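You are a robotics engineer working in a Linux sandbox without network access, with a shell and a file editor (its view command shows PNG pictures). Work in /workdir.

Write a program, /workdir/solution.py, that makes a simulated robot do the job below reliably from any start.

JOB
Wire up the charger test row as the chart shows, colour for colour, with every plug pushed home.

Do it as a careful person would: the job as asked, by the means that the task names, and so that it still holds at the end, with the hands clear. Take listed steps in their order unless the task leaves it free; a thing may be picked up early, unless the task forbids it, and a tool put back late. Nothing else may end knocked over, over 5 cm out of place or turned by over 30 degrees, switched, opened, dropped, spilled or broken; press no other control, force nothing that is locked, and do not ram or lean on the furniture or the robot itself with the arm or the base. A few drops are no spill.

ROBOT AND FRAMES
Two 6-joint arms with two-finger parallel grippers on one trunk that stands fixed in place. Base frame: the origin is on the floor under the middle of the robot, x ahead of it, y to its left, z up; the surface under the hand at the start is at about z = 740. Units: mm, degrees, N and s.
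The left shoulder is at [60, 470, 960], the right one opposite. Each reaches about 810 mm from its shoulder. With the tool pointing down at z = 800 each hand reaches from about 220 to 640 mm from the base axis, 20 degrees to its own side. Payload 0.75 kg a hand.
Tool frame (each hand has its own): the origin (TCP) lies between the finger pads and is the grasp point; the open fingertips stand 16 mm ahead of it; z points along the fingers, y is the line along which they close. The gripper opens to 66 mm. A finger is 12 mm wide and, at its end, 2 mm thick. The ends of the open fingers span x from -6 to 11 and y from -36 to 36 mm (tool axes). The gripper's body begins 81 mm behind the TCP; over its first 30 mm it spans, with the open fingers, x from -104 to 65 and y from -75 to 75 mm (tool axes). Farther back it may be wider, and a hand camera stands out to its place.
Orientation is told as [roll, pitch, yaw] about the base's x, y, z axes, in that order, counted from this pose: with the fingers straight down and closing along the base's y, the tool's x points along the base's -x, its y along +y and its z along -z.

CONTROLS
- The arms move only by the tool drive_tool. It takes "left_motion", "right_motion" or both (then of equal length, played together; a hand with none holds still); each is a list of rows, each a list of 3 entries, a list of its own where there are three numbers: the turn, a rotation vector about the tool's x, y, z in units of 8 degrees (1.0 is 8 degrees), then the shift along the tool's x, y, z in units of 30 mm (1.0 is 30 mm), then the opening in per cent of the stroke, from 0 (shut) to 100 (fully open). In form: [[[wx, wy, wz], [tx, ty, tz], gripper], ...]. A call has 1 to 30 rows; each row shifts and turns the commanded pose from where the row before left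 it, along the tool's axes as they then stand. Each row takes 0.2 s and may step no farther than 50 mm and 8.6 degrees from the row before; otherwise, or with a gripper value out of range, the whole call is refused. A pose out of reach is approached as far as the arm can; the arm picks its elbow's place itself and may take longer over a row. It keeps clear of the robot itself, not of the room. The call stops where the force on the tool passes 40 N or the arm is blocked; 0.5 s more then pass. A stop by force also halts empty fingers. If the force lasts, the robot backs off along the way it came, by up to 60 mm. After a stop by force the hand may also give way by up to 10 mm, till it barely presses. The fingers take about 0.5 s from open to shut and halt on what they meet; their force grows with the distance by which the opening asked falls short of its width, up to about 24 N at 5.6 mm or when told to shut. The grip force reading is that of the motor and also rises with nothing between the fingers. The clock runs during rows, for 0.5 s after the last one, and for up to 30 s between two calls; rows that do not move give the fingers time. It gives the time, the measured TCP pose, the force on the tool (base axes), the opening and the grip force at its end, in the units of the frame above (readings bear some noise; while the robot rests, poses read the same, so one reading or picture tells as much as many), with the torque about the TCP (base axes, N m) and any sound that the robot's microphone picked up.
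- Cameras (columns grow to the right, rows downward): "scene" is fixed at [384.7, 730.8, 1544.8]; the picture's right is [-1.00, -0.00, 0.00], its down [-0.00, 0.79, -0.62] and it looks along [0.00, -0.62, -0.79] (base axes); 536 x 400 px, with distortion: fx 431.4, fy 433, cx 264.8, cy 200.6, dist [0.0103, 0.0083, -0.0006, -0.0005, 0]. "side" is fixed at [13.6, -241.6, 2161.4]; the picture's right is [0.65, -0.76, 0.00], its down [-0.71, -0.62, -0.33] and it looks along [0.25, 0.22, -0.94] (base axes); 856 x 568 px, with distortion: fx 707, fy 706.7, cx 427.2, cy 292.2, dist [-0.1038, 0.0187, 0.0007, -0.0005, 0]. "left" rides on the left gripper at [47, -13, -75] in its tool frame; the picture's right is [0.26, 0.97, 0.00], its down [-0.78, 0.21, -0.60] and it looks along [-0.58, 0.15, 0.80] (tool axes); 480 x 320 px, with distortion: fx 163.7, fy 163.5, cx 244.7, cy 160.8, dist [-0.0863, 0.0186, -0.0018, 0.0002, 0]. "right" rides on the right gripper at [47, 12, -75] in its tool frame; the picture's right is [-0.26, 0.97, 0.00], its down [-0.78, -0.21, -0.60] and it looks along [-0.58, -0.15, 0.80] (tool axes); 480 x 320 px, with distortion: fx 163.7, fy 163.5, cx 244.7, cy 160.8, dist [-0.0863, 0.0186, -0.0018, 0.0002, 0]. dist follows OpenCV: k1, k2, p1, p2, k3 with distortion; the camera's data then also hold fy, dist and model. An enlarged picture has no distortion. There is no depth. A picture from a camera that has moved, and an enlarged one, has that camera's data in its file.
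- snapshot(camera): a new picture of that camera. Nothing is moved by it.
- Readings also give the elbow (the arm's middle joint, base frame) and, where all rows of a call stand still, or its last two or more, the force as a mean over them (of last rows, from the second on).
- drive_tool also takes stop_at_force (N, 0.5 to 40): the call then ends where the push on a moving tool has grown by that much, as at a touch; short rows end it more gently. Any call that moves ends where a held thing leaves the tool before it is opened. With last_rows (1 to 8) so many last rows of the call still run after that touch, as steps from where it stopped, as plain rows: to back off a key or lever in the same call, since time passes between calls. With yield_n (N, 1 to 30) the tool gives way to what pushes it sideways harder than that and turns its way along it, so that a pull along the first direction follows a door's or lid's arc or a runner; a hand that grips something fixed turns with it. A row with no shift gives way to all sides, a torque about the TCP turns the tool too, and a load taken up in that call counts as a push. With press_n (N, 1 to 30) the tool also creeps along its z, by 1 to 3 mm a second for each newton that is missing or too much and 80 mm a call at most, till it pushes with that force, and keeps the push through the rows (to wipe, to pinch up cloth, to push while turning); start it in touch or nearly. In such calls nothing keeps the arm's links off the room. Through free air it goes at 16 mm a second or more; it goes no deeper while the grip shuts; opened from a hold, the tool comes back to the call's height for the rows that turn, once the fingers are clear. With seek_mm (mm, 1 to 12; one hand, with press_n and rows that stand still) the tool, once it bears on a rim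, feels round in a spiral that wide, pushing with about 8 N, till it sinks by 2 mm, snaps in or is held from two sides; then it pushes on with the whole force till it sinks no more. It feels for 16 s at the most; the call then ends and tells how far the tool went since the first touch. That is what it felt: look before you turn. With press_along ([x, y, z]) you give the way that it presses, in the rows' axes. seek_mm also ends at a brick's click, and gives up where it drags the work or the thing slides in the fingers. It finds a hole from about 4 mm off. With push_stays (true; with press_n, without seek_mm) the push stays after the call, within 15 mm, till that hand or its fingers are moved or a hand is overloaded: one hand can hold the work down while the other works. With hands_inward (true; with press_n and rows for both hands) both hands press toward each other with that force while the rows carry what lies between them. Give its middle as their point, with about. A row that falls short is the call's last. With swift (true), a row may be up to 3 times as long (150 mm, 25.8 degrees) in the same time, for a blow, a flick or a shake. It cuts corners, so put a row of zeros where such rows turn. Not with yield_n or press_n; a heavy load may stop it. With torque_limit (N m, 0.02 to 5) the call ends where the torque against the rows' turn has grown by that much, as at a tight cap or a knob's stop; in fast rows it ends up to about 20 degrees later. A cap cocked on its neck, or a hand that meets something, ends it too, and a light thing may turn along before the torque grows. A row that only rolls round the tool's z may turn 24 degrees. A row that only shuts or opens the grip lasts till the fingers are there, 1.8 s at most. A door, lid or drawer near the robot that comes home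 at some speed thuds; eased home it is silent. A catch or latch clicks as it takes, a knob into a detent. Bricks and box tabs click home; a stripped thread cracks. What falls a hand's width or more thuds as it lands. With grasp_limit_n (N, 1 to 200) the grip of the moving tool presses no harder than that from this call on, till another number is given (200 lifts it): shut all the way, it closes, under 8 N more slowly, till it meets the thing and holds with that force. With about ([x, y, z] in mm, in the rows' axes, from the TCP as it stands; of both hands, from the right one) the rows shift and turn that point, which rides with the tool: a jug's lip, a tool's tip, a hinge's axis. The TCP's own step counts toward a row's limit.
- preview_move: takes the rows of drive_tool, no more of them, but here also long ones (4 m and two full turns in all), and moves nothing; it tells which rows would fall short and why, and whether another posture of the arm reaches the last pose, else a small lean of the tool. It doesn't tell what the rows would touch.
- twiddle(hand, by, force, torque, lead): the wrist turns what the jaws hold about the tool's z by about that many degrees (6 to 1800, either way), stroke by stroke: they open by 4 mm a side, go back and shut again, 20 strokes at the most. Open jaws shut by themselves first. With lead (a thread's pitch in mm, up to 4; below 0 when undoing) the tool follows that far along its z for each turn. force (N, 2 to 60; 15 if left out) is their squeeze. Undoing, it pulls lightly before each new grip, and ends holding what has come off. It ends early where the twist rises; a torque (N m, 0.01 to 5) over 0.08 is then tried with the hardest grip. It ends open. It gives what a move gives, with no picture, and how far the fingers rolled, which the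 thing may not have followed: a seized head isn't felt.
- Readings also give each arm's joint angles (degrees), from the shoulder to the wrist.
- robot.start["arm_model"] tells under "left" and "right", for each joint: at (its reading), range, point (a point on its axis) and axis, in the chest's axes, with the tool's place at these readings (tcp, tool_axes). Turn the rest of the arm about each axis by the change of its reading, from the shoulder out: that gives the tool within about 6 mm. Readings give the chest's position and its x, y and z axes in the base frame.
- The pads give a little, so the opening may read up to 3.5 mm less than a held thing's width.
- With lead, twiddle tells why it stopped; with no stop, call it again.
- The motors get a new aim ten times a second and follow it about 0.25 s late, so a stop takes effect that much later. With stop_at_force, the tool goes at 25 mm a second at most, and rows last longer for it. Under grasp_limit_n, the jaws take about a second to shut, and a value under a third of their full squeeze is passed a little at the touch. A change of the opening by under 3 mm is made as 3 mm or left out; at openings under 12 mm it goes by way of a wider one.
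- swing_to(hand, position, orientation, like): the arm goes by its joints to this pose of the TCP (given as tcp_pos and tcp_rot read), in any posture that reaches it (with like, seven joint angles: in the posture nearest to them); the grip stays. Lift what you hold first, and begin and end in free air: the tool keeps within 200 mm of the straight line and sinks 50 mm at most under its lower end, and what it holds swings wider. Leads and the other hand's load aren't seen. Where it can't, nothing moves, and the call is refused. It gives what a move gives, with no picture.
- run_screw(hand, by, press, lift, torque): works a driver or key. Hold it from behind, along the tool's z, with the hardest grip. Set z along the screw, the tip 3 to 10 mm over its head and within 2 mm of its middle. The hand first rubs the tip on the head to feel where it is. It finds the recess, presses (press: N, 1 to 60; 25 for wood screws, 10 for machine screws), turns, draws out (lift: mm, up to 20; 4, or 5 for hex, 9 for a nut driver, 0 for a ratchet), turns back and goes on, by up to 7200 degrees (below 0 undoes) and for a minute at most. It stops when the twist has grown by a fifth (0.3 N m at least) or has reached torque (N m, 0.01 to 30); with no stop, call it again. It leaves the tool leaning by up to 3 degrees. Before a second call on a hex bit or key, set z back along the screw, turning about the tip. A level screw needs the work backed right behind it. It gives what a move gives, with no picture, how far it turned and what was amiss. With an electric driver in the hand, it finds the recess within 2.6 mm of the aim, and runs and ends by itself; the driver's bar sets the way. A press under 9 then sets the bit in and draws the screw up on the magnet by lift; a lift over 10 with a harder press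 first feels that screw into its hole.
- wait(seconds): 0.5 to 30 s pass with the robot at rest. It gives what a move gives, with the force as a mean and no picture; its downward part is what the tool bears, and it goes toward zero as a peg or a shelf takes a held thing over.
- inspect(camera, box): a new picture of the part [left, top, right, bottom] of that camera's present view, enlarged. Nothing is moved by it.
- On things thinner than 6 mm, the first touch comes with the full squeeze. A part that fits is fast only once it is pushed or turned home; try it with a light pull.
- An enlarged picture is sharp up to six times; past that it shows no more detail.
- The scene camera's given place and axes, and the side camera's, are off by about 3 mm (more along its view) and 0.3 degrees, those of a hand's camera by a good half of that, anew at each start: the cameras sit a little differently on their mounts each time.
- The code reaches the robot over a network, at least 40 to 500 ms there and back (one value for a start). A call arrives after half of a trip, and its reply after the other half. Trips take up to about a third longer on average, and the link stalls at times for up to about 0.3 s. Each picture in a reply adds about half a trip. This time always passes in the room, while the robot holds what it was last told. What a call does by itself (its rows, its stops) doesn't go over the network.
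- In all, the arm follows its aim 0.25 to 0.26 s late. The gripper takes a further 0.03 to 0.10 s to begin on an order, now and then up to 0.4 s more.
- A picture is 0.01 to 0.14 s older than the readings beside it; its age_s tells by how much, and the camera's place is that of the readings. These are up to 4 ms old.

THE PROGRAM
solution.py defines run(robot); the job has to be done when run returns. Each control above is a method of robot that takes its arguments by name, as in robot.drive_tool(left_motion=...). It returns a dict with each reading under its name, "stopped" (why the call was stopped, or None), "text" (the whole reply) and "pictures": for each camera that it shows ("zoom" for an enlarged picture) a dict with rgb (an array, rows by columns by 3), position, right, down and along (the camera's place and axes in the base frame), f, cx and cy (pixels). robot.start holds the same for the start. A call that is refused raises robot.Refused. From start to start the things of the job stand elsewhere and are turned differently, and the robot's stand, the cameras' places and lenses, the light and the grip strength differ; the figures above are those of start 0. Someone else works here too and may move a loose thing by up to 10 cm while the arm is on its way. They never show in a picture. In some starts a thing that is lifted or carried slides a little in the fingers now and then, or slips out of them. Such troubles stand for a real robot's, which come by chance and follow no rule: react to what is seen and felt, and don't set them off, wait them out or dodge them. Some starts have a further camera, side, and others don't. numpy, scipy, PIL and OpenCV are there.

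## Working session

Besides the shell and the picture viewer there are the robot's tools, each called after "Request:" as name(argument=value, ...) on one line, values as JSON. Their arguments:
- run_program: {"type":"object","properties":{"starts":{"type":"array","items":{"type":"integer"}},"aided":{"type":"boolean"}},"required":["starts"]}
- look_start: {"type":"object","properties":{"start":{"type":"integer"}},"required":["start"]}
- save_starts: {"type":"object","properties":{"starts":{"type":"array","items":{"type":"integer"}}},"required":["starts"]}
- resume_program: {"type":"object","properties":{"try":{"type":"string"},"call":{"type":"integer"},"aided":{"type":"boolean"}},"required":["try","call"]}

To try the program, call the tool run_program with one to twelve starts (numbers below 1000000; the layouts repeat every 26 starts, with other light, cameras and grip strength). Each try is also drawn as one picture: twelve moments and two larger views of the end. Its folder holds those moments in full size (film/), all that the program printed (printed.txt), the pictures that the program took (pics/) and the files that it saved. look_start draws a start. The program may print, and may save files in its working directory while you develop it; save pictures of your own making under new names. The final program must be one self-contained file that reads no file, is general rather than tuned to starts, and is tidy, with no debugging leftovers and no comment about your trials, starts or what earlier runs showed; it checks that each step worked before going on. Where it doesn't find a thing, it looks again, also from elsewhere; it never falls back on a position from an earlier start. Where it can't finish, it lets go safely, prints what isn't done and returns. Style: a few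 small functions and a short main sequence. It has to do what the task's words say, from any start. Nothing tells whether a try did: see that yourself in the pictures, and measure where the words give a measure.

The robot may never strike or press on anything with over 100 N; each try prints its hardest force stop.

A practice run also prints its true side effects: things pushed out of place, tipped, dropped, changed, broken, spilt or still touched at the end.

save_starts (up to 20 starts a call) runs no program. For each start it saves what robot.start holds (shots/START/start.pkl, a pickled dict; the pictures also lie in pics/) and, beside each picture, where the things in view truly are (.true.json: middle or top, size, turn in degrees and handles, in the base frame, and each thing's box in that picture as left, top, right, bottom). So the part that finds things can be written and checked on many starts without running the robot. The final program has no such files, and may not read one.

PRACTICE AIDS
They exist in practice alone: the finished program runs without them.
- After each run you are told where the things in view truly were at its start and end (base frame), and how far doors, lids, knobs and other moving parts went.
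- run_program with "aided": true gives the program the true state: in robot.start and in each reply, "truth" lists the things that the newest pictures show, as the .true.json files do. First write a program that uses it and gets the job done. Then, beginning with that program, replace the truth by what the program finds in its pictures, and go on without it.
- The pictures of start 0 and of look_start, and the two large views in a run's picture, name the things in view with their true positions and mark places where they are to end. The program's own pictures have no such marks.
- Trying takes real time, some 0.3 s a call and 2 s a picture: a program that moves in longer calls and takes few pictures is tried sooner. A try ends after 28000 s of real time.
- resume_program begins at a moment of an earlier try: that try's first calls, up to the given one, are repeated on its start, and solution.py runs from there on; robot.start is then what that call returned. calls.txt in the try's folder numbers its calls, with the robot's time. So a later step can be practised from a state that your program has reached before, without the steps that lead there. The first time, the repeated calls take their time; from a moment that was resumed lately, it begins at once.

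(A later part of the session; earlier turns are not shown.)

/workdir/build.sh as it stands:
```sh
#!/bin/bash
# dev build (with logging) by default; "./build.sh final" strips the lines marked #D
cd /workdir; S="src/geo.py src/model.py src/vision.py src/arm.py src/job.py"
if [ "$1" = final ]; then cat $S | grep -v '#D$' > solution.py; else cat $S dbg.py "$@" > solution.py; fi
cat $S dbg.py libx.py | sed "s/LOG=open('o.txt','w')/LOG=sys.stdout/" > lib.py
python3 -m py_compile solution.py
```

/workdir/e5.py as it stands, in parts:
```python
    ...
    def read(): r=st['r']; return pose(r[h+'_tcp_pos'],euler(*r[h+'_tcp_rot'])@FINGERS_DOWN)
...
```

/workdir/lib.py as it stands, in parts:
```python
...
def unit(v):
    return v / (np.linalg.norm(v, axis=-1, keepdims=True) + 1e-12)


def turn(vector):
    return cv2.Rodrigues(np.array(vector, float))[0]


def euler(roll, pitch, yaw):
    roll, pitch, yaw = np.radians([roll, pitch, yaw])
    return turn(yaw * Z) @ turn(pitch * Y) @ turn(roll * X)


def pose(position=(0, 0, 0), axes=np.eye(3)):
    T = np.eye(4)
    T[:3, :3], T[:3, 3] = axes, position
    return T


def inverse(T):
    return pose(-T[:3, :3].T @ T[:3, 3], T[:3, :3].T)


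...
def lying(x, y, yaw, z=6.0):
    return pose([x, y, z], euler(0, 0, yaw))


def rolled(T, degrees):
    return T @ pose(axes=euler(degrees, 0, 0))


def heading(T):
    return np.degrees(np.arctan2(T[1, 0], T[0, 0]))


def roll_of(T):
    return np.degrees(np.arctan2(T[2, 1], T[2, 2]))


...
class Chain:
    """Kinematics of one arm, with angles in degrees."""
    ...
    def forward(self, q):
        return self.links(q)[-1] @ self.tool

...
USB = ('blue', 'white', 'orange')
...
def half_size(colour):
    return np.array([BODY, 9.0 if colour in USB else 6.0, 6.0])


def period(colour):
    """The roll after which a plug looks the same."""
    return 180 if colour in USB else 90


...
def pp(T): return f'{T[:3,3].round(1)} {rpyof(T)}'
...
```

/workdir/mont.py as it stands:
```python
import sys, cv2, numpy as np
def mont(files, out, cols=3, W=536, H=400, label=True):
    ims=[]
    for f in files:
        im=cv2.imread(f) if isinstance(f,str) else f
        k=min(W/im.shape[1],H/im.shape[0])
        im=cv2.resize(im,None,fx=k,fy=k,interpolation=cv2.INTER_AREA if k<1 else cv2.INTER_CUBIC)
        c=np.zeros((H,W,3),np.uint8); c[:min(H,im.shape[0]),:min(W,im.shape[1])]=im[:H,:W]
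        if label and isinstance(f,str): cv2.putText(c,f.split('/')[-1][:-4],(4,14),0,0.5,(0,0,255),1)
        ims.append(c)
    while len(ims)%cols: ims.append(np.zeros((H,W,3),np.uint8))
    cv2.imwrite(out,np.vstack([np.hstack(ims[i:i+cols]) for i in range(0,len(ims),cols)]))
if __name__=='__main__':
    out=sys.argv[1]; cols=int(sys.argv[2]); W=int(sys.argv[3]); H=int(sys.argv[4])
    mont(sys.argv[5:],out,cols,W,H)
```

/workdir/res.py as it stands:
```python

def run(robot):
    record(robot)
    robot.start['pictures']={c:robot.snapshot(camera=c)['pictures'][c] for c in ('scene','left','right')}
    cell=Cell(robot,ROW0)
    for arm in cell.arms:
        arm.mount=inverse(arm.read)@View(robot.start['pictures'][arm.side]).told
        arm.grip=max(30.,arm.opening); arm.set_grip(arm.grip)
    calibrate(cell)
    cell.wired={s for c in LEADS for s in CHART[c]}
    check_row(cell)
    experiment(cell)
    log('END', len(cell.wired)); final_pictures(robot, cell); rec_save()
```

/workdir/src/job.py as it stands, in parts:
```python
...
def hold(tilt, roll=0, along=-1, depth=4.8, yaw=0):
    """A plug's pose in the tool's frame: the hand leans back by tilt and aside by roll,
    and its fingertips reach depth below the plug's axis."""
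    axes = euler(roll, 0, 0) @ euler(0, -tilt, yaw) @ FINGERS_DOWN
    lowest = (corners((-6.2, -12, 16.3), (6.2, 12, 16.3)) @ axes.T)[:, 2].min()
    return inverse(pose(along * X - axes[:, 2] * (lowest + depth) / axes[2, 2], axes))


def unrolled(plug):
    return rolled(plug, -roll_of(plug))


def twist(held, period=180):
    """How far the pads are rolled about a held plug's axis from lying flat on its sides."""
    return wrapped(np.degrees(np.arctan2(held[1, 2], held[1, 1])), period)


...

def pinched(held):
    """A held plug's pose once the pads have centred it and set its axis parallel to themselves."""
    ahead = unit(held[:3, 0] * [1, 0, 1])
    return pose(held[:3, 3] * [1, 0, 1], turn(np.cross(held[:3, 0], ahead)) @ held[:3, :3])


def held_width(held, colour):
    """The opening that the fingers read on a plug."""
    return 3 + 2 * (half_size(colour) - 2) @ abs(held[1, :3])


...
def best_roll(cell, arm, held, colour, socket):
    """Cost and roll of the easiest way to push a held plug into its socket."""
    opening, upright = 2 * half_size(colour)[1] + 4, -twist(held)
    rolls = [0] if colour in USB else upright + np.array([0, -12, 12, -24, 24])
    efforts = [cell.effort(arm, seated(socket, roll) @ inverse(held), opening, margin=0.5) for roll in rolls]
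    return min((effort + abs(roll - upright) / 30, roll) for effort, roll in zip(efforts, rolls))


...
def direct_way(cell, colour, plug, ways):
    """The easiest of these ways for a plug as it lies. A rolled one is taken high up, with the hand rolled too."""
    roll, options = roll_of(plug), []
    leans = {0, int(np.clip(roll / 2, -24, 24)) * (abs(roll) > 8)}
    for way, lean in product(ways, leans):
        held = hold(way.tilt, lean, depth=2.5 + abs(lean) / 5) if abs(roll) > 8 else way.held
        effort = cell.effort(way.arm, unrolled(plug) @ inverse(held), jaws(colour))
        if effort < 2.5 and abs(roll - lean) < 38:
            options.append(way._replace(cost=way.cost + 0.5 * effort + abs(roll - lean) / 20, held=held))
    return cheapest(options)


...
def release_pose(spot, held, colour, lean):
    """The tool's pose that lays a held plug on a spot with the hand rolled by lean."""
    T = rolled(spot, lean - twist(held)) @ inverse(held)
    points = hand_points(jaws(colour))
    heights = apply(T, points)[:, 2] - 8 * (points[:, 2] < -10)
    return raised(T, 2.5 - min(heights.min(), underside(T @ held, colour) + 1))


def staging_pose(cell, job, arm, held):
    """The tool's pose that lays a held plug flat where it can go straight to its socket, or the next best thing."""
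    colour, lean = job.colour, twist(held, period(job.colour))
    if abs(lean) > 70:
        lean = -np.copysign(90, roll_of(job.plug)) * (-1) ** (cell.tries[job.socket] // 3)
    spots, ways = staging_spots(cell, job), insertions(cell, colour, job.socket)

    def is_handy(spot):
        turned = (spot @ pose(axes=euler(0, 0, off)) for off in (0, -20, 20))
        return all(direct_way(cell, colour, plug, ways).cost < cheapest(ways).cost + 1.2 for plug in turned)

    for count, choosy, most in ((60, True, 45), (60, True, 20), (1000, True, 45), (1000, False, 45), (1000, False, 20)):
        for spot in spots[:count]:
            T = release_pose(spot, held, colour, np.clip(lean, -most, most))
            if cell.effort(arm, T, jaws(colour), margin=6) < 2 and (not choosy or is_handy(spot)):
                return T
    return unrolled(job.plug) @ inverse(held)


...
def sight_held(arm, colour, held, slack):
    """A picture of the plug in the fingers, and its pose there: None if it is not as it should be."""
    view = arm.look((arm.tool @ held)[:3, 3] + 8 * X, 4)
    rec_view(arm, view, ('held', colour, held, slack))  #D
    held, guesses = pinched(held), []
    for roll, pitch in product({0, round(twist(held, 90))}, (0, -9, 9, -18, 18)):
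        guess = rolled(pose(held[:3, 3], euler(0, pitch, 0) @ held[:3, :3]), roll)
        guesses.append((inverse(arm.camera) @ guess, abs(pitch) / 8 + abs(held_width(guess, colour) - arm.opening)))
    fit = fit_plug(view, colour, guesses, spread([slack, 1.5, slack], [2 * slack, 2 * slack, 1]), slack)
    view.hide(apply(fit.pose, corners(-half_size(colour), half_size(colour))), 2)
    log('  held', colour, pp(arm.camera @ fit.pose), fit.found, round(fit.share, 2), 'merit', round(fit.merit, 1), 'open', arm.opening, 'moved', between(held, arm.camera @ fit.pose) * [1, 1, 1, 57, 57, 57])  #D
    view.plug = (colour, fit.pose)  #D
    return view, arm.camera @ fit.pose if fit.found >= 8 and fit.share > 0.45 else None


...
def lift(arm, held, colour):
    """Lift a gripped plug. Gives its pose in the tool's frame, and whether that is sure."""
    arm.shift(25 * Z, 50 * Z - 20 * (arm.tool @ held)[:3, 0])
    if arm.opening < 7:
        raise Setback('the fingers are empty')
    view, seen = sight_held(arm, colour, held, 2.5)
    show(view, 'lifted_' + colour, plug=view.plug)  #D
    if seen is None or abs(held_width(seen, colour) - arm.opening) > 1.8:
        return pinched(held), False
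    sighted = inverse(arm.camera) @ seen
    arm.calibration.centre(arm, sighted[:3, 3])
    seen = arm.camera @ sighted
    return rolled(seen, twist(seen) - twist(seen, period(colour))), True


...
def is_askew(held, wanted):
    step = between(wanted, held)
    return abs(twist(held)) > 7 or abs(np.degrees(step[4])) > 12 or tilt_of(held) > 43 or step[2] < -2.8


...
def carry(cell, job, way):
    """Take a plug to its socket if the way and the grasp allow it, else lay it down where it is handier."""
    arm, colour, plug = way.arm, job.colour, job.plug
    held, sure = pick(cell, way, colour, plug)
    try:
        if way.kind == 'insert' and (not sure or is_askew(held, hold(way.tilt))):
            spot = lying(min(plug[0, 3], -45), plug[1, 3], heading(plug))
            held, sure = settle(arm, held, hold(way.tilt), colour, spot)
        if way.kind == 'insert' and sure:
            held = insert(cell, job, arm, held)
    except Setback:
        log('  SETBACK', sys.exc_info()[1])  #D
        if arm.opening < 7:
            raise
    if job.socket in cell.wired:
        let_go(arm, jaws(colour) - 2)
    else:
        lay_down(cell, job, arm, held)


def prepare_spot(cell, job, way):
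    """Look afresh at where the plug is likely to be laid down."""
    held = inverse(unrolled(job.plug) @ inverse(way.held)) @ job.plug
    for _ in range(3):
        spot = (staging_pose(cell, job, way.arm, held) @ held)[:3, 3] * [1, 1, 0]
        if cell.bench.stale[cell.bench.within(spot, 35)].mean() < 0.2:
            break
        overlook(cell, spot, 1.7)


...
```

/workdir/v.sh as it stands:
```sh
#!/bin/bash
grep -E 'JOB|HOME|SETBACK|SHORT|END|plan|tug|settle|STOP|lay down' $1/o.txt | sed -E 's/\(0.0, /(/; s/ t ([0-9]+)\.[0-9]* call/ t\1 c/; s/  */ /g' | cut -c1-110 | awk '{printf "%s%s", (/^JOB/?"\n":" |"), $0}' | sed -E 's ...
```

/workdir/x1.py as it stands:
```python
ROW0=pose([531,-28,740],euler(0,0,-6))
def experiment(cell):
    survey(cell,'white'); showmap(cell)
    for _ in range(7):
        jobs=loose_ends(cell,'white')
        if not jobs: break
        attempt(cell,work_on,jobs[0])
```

```bash
cd /workdir && python3 - <<'E'
s=open('src/job.py').read()
s=s.replace('''def pinched(held):
    """A held plug's pose once the pads have centred it and set its axis parallel to themselves."""
    ahead = unit(held[:3, 0] * [1, 0, 1])
    return pose(held[:3, 3] * [1, 0, 1], turn(np.cross(held[:3, 0], ahead)) @ held[:3, :3])


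def held_width(held, colour):
    """The opening that the fingers read on a plug."""
    return 3 + 2 * (half_size(colour) - 2) @ abs(held[1, :3])
''','''def upright(held, colour):
    """Of the poses in which a held plug looks the same, the one with its top toward the hand."""
    return min((rolled(held, roll) for roll in range(0, 360, period(colour))), key=lambda T: T[2, 2])


def misfit(held, colour, opening):
    """How far the opening of the fingers is from what they would read on a plug held like this."""
    return abs(3 + 2 * (half_size(colour) - 2) @ abs(held[1, :3]) - opening)


def pinched(held, colour, opening):
    """The poses that a plug may have once the pads have shut on it, the likeliest first."""
    ahead = unit(held[:3, 0] * [1, 0, 1])
    held = pose(held[:3, 3] * [1, 0, 1], turn(np.cross(held[:3, 0], ahead)) @ held[:3, :3])
    flat = round(twist(held, 90))
    poses = [upright(rolled(held, roll), colour) for roll in {0, flat, flat + 90 * (colour in USB)}]
    return sorted(poses, key=lambda T: misfit(T, colour, opening))
''')
s=s.replace('''    held, guesses = pinched(held), []
    for roll, pitch in product({0, round(twist(held, 90))}, (0, -9, 9, -18, 18)):
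        guess = rolled(pose(held[:3, 3], euler(0, pitch, 0) @ held[:3, :3]), roll)
        guesses.append((inverse(arm.camera) @ guess, abs(pitch) / 8 + abs(held_width(guess, colour) - arm.opening)))
''','''    guesses = []
    for T, pitch in product(pinched(held, colour, arm.opening)[:2], (0, -9, 9, -18, 18)):
        guess = pose(T[:3, 3], euler(0, pitch, 0) @ T[:3, :3])
        guesses.append((inverse(arm.camera) @ guess, abs(pitch) / 8 + misfit(guess, colour, arm.opening)))
''')
s=s.replace('''    if seen is None or abs(held_width(seen, colour) - arm.opening) > 1.8:
        return pinched(held), False
''','''    if seen is None or misfit(seen, colour, arm.opening) > 1.8:
        return pinched(held, colour, arm.opening)[0], False
''')
s=s.replace('''    seen = arm.camera @ sighted
    return rolled(seen, twist(seen) - twist(seen, period(colour))), True
''','''    return upright(arm.camera @ sighted, colour), True
''')
s=s.replace("if effort < 2.5 and abs(roll - lean) < 38:","if effort < 2.5 and abs(roll - lean) < 27:")
s=s.replace("if way.kind == 'insert' and (not sure or is_askew(held, hold(way.tilt))):","if way.kind == 'insert' and abs(twist(held)) < 50 and (not sure or is_askew(held, hold(way.tilt))):")
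s=s.replace("colour, lean = job.colour, twist(held, period(job.colour))","colour, lean = job.colour, twist(held)")
s=s.replace("    return unrolled(job.plug) @ inverse(held)\n","    return release_pose(lying(*job.plug[:2, 3], heading(job.plug)), held, colour, 0)\n")
s=s.replace("""    opening, upright = 2 * half_size(colour)[1] + 4, -twist(held)
    rolls = [0] if colour in USB else upright + np.array([0, -12, 12, -24, 24])""","""    opening, plumb = 2 * half_size(colour)[1] + 4, -twist(held)
    rolls = [0] if colour in USB else plumb + np.array([0, -12, 12, -24, 24])""").replace("abs(roll - upright) / 30","abs(roll - plumb) / 30")
s=s.replace("""    held = inverse(unrolled(job.plug) @ inverse(way.held)) @ job.plug
""","""    held = upright(rolled(way.held, roll_of(job.plug)), job.colour)
""")
open('src/job.py','w').write(s)
E
grep -n 'held_width' src/*.py; grep -n "log('  held'" src/job.py | cut -c1-250; ./build.sh res.py x1.py
```

```text
411:    log('  held', colour, pp(arm.camera @ fit.pose), fit.found, round(fit.share, 2), 'merit', round(fit.merit, 1), 'open', arm.opening, 'moved', between(held, arm.camera @ fit.pose) * [1, 1, 1, 57, 57, 57])  #D
```

Request:
resume_program(try="017_start0", call=1070)

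```text
start 0: the program ran to its end; ended at 1772 s after 188 calls; force stops 0; side effects: none; picture: runs/021_start0/film.png
truly, at the start (base frame, mm): red lead middle [474.0, 213.0, 743.0]; red plug middle [488.0, 375.0, 746.0], turned -5.0 degrees; red plug middle [459.0, 50.0, 746.0], turned 175.0 degrees; yellow lead middle [306.0, -99.0, 743.0]; yellow plug middle [274.0, 66.0, 746.0], turned 13.0 degrees; yellow plug middle [325.0, -266.0, 746.0], turned -176.0 degrees; green lead middle [345.0, -122.0, 742.0]; green plug middle [332.0, 194.0, 746.0], turned 2.0 degrees; green plug middle [358.0, -437.0, 746.0], turned -178.0 degrees; black lead middle [440.0, -62.0, 743.0]; black plug middle [418.0, 134.0, 746.0], turned 5.0 degrees; black plug middle [493.0, -252.0, 746.0], turned -157.0 degrees; blue lead middle [303.0, 128.0, 742.0]; blue plug middle [340.0, 442.0, 746.0], turned -7.0 degrees; blue plug middle [267.0, -185.0, 746.0], turned 173.0 degrees; white lead middle [355.0, 158.0, 744.0]
truly, at the end (base frame, mm): red lead middle [462.0, 268.0, 760.0]; red plug middle [552.0, 319.0, 770.0], turned -96.0 degrees; red plug middle [539.0, 194.0, 775.0], turned -95.0 degrees; yellow lead middle [455.0, 90.0, 767.0]; yellow plug middle [535.0, 155.0, 774.0], turned 85.0 degrees; yellow plug middle [518.0, 3.0, 770.0], turned 84.0 degrees; green lead middle [386.0, -83.0, 753.0]; green plug middle [531.0, 114.0, 774.0], turned -94.0 degrees; green plug middle [486.0, -313.0, 770.0], turned -97.0 degrees; black lead middle [443.0, 17.0, 758.0]; black plug middle [523.0, 76.0, 774.0], turned -97.0 degrees; black plug middle [505.0, -123.0, 774.0], turned -97.0 degrees; blue lead middle [303.0, 128.0, 742.0]; blue plug middle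 [340.0, 442.0, 746.0], turned -7.0 degrees; blue plug middle [267.0, -185.0, 746.0], turned 173.0 degrees; white lead middle [362.0, 37.0, 752.0]
```

```bash
cd /workdir && ./v.sh runs/021_start0 400; python3 mont.py m.png 4 400 267 $(ls runs/021_start0/d0*laid* ) runs/021_start0/end_side.jpg $(ls runs/021_start0/d0*map* | tail -1)
```

```text
JOB white (-27, 68) [-192 -17 6] [0 0 0] try 0 t1544 c 48 | plan stage left 0 (20, 0) lies -89 clutter 0 | lay down [-200 40 16] [-69 0 30] twist 89
JOB white (-27, 68) [-195 33 6] [0 0 40] try 1 t1582 c 72 | plan stage right 0 (20, 12) lies -73 clutter 0 | lay down [-220 20 26] [134 0 90] twist -89
JOB white (-27, 68) [-222 28 6] [0 0 70] try 2 t1612 c 92 | plan stage right 0 (20, 12) lies -71 clutter 0 | lay down [-180 60 24] [-134 0 90] twist 89
JOB white (-27, 68) [-170 62 6] [0 0 50] try 3 t1643 c 115 | plan stage left 0 (20, 0) lies 89 clutter 11 | lay down [-200 40 11] [109 0 0] twist -89
JOB white (-27, 68) [-188 43 6] [0 0 30] try 4 t1676 c 137 | plan stage left 0 (20, 0) lies -85 clutter 0 | lay down [-180 60 27] [44 -0 90] twist -89
JOB white (-27, 68) [-173 90 6] [0 0 -130] try 5 t1721 c 160 | plan stage left 0 (20, -12) lies 66 clutter 15 | lay down [-200 40 23] [44 -0 60] twist -89
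JOB white (-27, 68) False try 6 t1757 c 183 |END 10
[ WARN:0@0.017] global loadsave.cpp:275 findDecoder imread_('runs/021_start0/end_side.jpg'): can't open/read file: check file path/integrity
Traceback (most recent call last):
  File "/workdir/mont.py", line 15, in <module>
    mont(sys.argv[5:],out,cols,W,H)
    ~~~~^^^^^^^^^^^^^^^^^^^^^^^^^^^
  File "/workdir/mont.py", line 6, in mont
    k=min(W/im.shape[1],H/im.shape[0])
            ^^^^^^^^
AttributeError: 'NoneType' object has no attribute 'shape'
```

View /workdir/m.png

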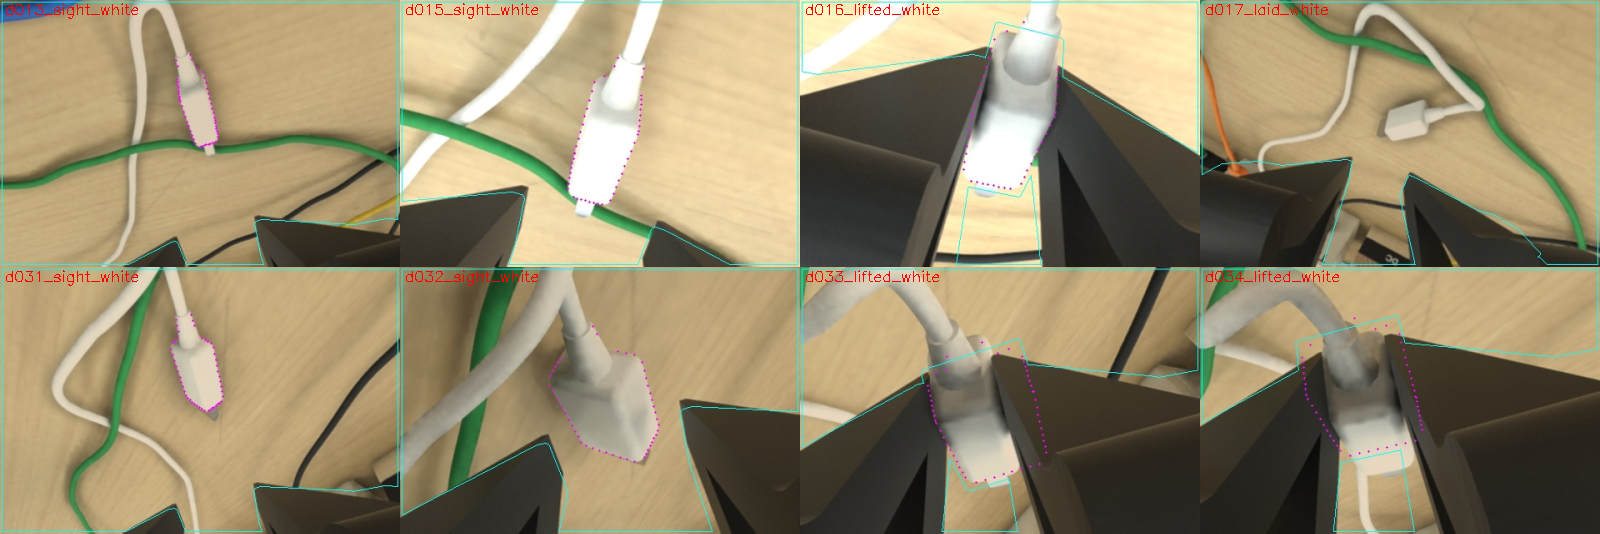

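```bash
cd /workdir && python3 mont.py m.png 3 500 333 $(ls runs/021_start0/d0*laid* ) runs/021_start0/end_scene.jpg $(ls runs/021_start0/d0*map* )
```

```text
(no output)
```

View /workdir/m.png

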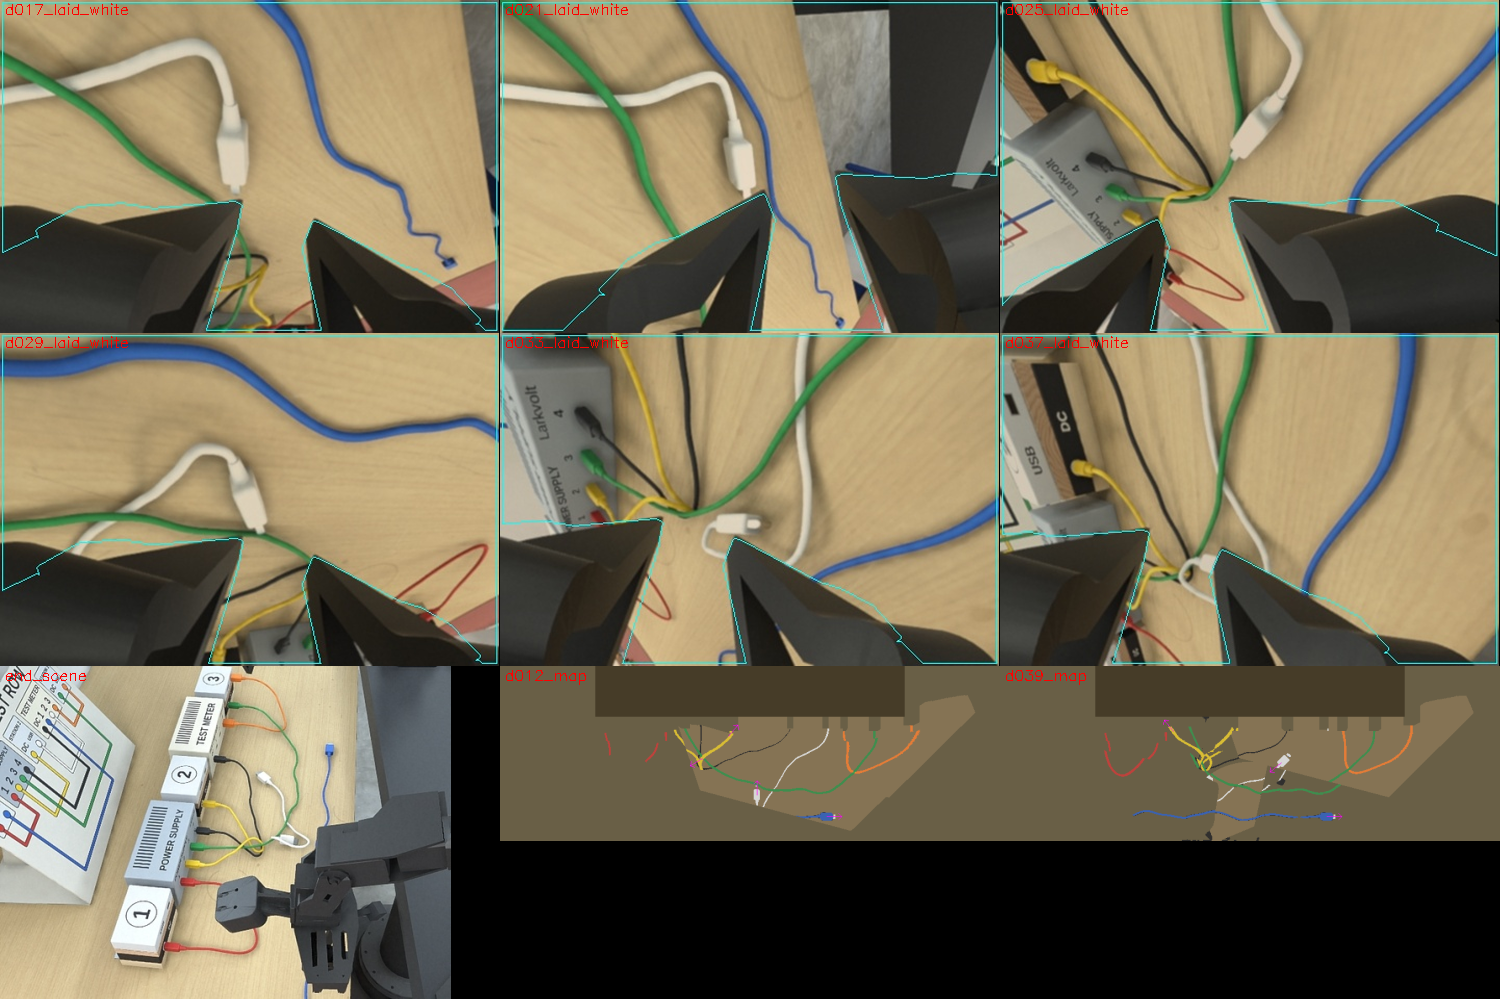

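```bash
cd /workdir && grep -E -B3 -A3 'HEARD' runs/021_start0/o.txt | cut -c1-170; grep -n 'JOB white' runs/017_start0/o.txt | cut -c1-100; ls runs/017_start0/d*white* | head -40 | xargs -n1 basename | tr '\n' ' '
```

```text
  held white [-2.  -0.1 13.2] [-90.1 -20.3 179.7] 10 0.53 merit 3.7 open 11.0 moved [  0.02  -0.01  -0.34 175.16   0.     0.37]
    [d032]
  lay down [-180.    60.    27.2] [44.8 -0.  90. ] twist -89.84407155758777
  HEARD pop left 1708.0
    l [ 0.76 -0.55 12.45] [ 0.02  0.08 -0.37] [-4.6 15.2  4.6]
    l [-0.55  0.19  6.26] [ 0.31 -0.25 -0.71] [-4.1 13.   4.9]
    l [0.55 0.98 3.27] [ 0.16 -0.68 -0.89] [-4.8 13.7  5.1]
812:JOB white (0.0, -27.0, 68.0) [-189.8  338.2    6. ] [  0.   0. 100.] try 0 t 1117.0 call 834
835:JOB white (0.0, -179.5, 33.9) [-176.2   26.2    6. ] [   0.    0. -130.] try 0 t 1153.2 call 857
853:JOB white (0.0, -27.0, 68.0) [-200.2  157.2    6. ] [  0.   0. 110.] try 1 t 1187.1 call 877
856:JOB white (0.0, -27.0, 68.0) False try 1 t 1198.1 call 880
863:JOB white (0.0, -27.0, 68.0) [-197.2  193.2    6. ] [ 0.  0. 90.] try 1 t 1210.9 call 887
870:JOB white (0.0, -27.0, 68.0) [-195.8  192.8    6. ] [ 0.  0. 90.] try 2 t 1225.3 call 895
957:JOB white (0.0, -179.5, 33.9) [-213.8   32.8    6. ] [   0.    0. -170.] try 1 t 1341.0 call 982
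978:JOB white (0.0, -179.5, 33.9) [-138.8  -66.8    6. ] [  0.   0. -80.] try 2 t 1392.5 call 1006
1033:JOB white (0.0, -27.0, 68.0) False try 3 t 1460.2 call 1062
1040:JOB white (0.0, -27.0, 68.0) [-188.2  -11.2    6. ] [ 0.  0. 10.] try 3 t 1473.6 call 1070
1054:JOB white (0.0, -27.0, 68.0) False try 4 t 1495.0 call 1084
1059:JOB white (0.0, -27.0, 68.0) [-207.2  -61.8    6. ] [0. 0. 0.] try 4 t 1506.8 call 1090
1073:JOB white (0.0, -27.0, 68.0) False try 5 t 1535.6 call 1105
1080:JOB white (0.0, -27.0, 68.0) [-221.8  -57.8    6. ] [0. 0. 0.] try 5 t 1551.3 call 1114
1094:JOB white (0.0, -27.0, 68.0) False try 6 t 1567.8 call 1127
1101:JOB white (0.0, -27.0, 68.0) [-228.2  -72.2    6. ] [ 0.  0. 10.] try 6 t 1579.0 call 1135
1115:JOB white (0.0, -27.0, 68.0) False try 7 t 1596.3 call 1148
1212:JOB white (0.0, -27.0, 68.0) [-239.2  -94.8    6. ] [ 0.  0. 10.] try 7 t 1718.1 call 1246
1230:JOB white (0.0, -27.0, 68.0) False try 8 t 1740.3 call 1263
1237:JOB white (0.0, -27.0, 68.0) [-245.2 -105.8    6. ] [ 0.  0. 20.] try 8 t 1751.8 call 1271
1257:JOB white (0.0, -27.0, 68.0) [-235.8 -130.2    6. ] [ 0.  0. 20.] try 9 t 1778.1 call 1291
1275:JOB white (0.0, -27.0, 68.0) False try 10 t 1802.5 call 1308
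1280:JOB white (0.0, -27.0, 68.0) [-249.2 -130.8    6. ] [ 0.  0. 20.] try 10 t 1807.2 call 1312
1296:JOB white (0.0, -27.0, 68.0) False try 11 t 1824.9 call 1327
1301:JOB white (0.0, -27.0, 68.0) [-255.2 -158.2    6. ] [ 0.  0. 30.] try 11 t 1829.6 call 1331
1317:JOB white (0.0, -27.0, 68.0) False try 12 t 1847.9 call 1346
1322:JOB white (0.0, -27.0, 68.0) [-247.8 -193.8    6. ] [ 0.  0. 40.] try 12 t 1852.6 call 1350
1345:JOB white (0.0, -27.0, 68.0) [-221.2 -208.8    6. ] [ 0.  0. 90.] try 13 t 1882.5 call 1374
1362:JOB white (0.0, -27.0, 68.0) False try 14 t 1910.1 call 1390
1367:JOB white (0.0, -27.0, 68.0) [-237.8 -242.2    6. ] [ 0.  0. 50.] try 14 t 1915.8 call 1394
1383:JOB white (0.0, -27.0, 68.0) False try 15 t 1936.9 call 1409
1388:JOB white (0.0, -27.0, 68.0) [-231.8 -267.2    6. ] [ 0.  0. 60.] try 15 t 1942.7 call 1413
d107_sight_white.jpg d109_sight_white.jpg d110_lifted_white.jpg d111_laid_white.jpg d112_sight_white.jpg d113_sight_white.jpg d114_sight_white.jpg d118_sight_white.jpg d119_sight_white.jpg d120_sight_white.jpg d121_sight_white.jpg d122_lifted_white.jpg d123_socket_white.jpg d124_socket_white.jpg d125_badheld_white.jpg d126_laid_white.jpg d127_sight_white.jpg d129_sight_white.jpg d130_lifted_white.jpg d131_laid_white.jpg d132_sight_white.jpg d133_sight_white.jpg d134_lifted_white.jpg d135_lifted_white.jpg d136_socket_white.jpg d137_socket_white.jpg d141_sight_white.jpg d142_sight_white.jpg d143_lifted_white.jpg d146_sight_white.jpg d147_sight_white.jpg d148_lifted_white.jpg d152_sight_white.jpg d153_sight_white.jpg d154_lifted_white.jpg d158_sight_white.jpg d159_sight_white.jpg d160_lifted_white.jpg d172_sight_white.jpg d174_sight_white.jpg 
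```

```bash
cd /workdir && ls runs/021_start0/film; python3 mont.py m.png 4 400 267 runs/021_start0/d03[0-2]* runs/021_start0/d03[4-6]* runs/017_start0/d1{07,11,12,18,26,27,31,32,41}_*
```

```text
00_1474s.png
01_1474s.png
02_1474s.png
03_1474s.png
04_1553s.png
05_1553s.png
06_1636s.png
07_1636s.png
08_1727s.png
09_1727s.png
10_1772s.png
11_1772s.png
```

View /workdir/m.png

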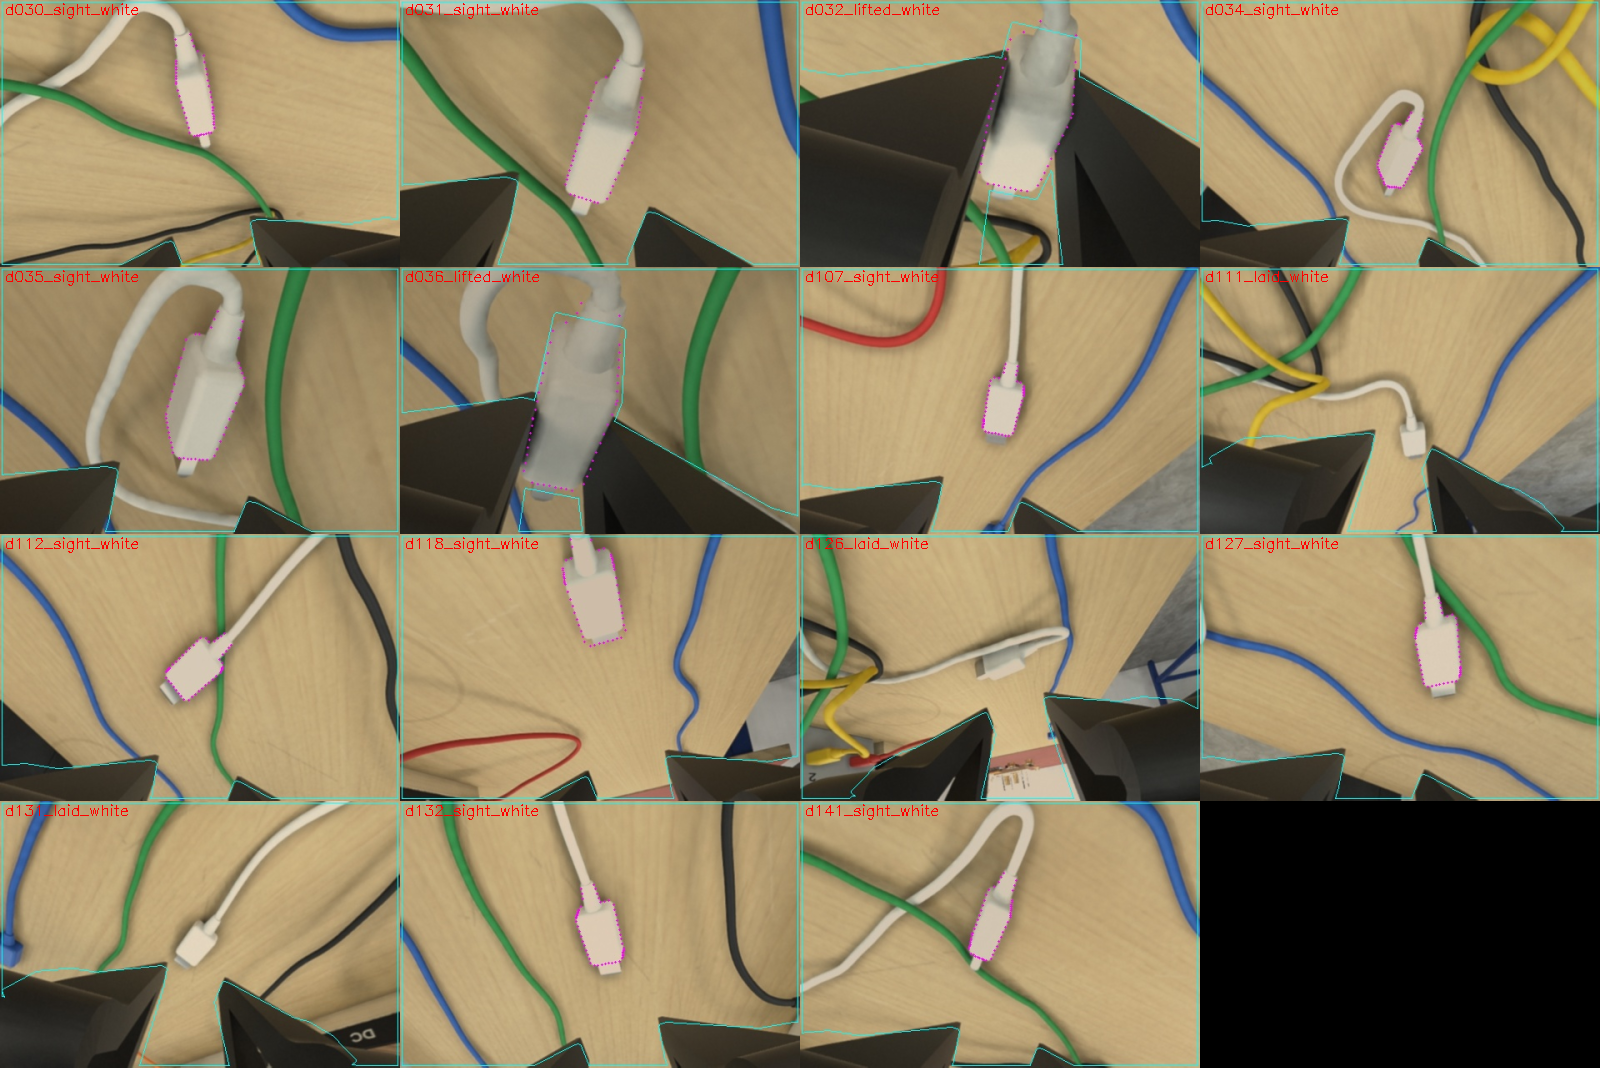

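```bash
cd /workdir && python3 - <<'E'
from lib import *
R=pickle.load(open('runs/021_start0/rec.pkl','rb'))
st=pickle.load(open('shots/0/start.pkl','rb')); ch=Chain(st,'left'); print(ch.limits.tolist())
for d in R['drives']:
    if 1694<d[5]<1712: print(d[0],d[5],d[2], pp(ch.forward(d[2])))
E
```

```text
[[-175.0, 175.0], [-104.0, 70.0], [2.0, 178.0], [-175.0, 175.0], [-105.0, 126.0], [-175.0, 175.0]]
left 1694.1 [ 66.1  43.9  78.8 -24.4  56.8 100.7] [331.1  28.7 785.8] [-178.    20.4 -158.4]
left 1695.3 [ 66.3  45.7  78.5 -24.1  56.8 100.6] [327.2  31.2 770.8] [-179.6   20.1 -159.1]
left 1696.5 [ 66.1  46.6  77.9 -24.1  56.6 100.6] [329.1  30.8 765.4] [-179.7   20.  -159. ]
left 1697.7 [ 66.2  47.1  77.4 -24.1  56.8 100.7] [328.8  29.7 763.2] [-179.9   20.1 -159. ]
left 1699.2 [ 66.2  47.2  77.3 -24.1  56.8 100.7] [328.9  29.4 762.7] [-179.9   20.1 -159. ]
left 1701.0 [ 68.2  43.4  77.3 -22.7  62.5  99.9] [310.4  28.1 796.4] [ 178.3   20.  -159.7]
```

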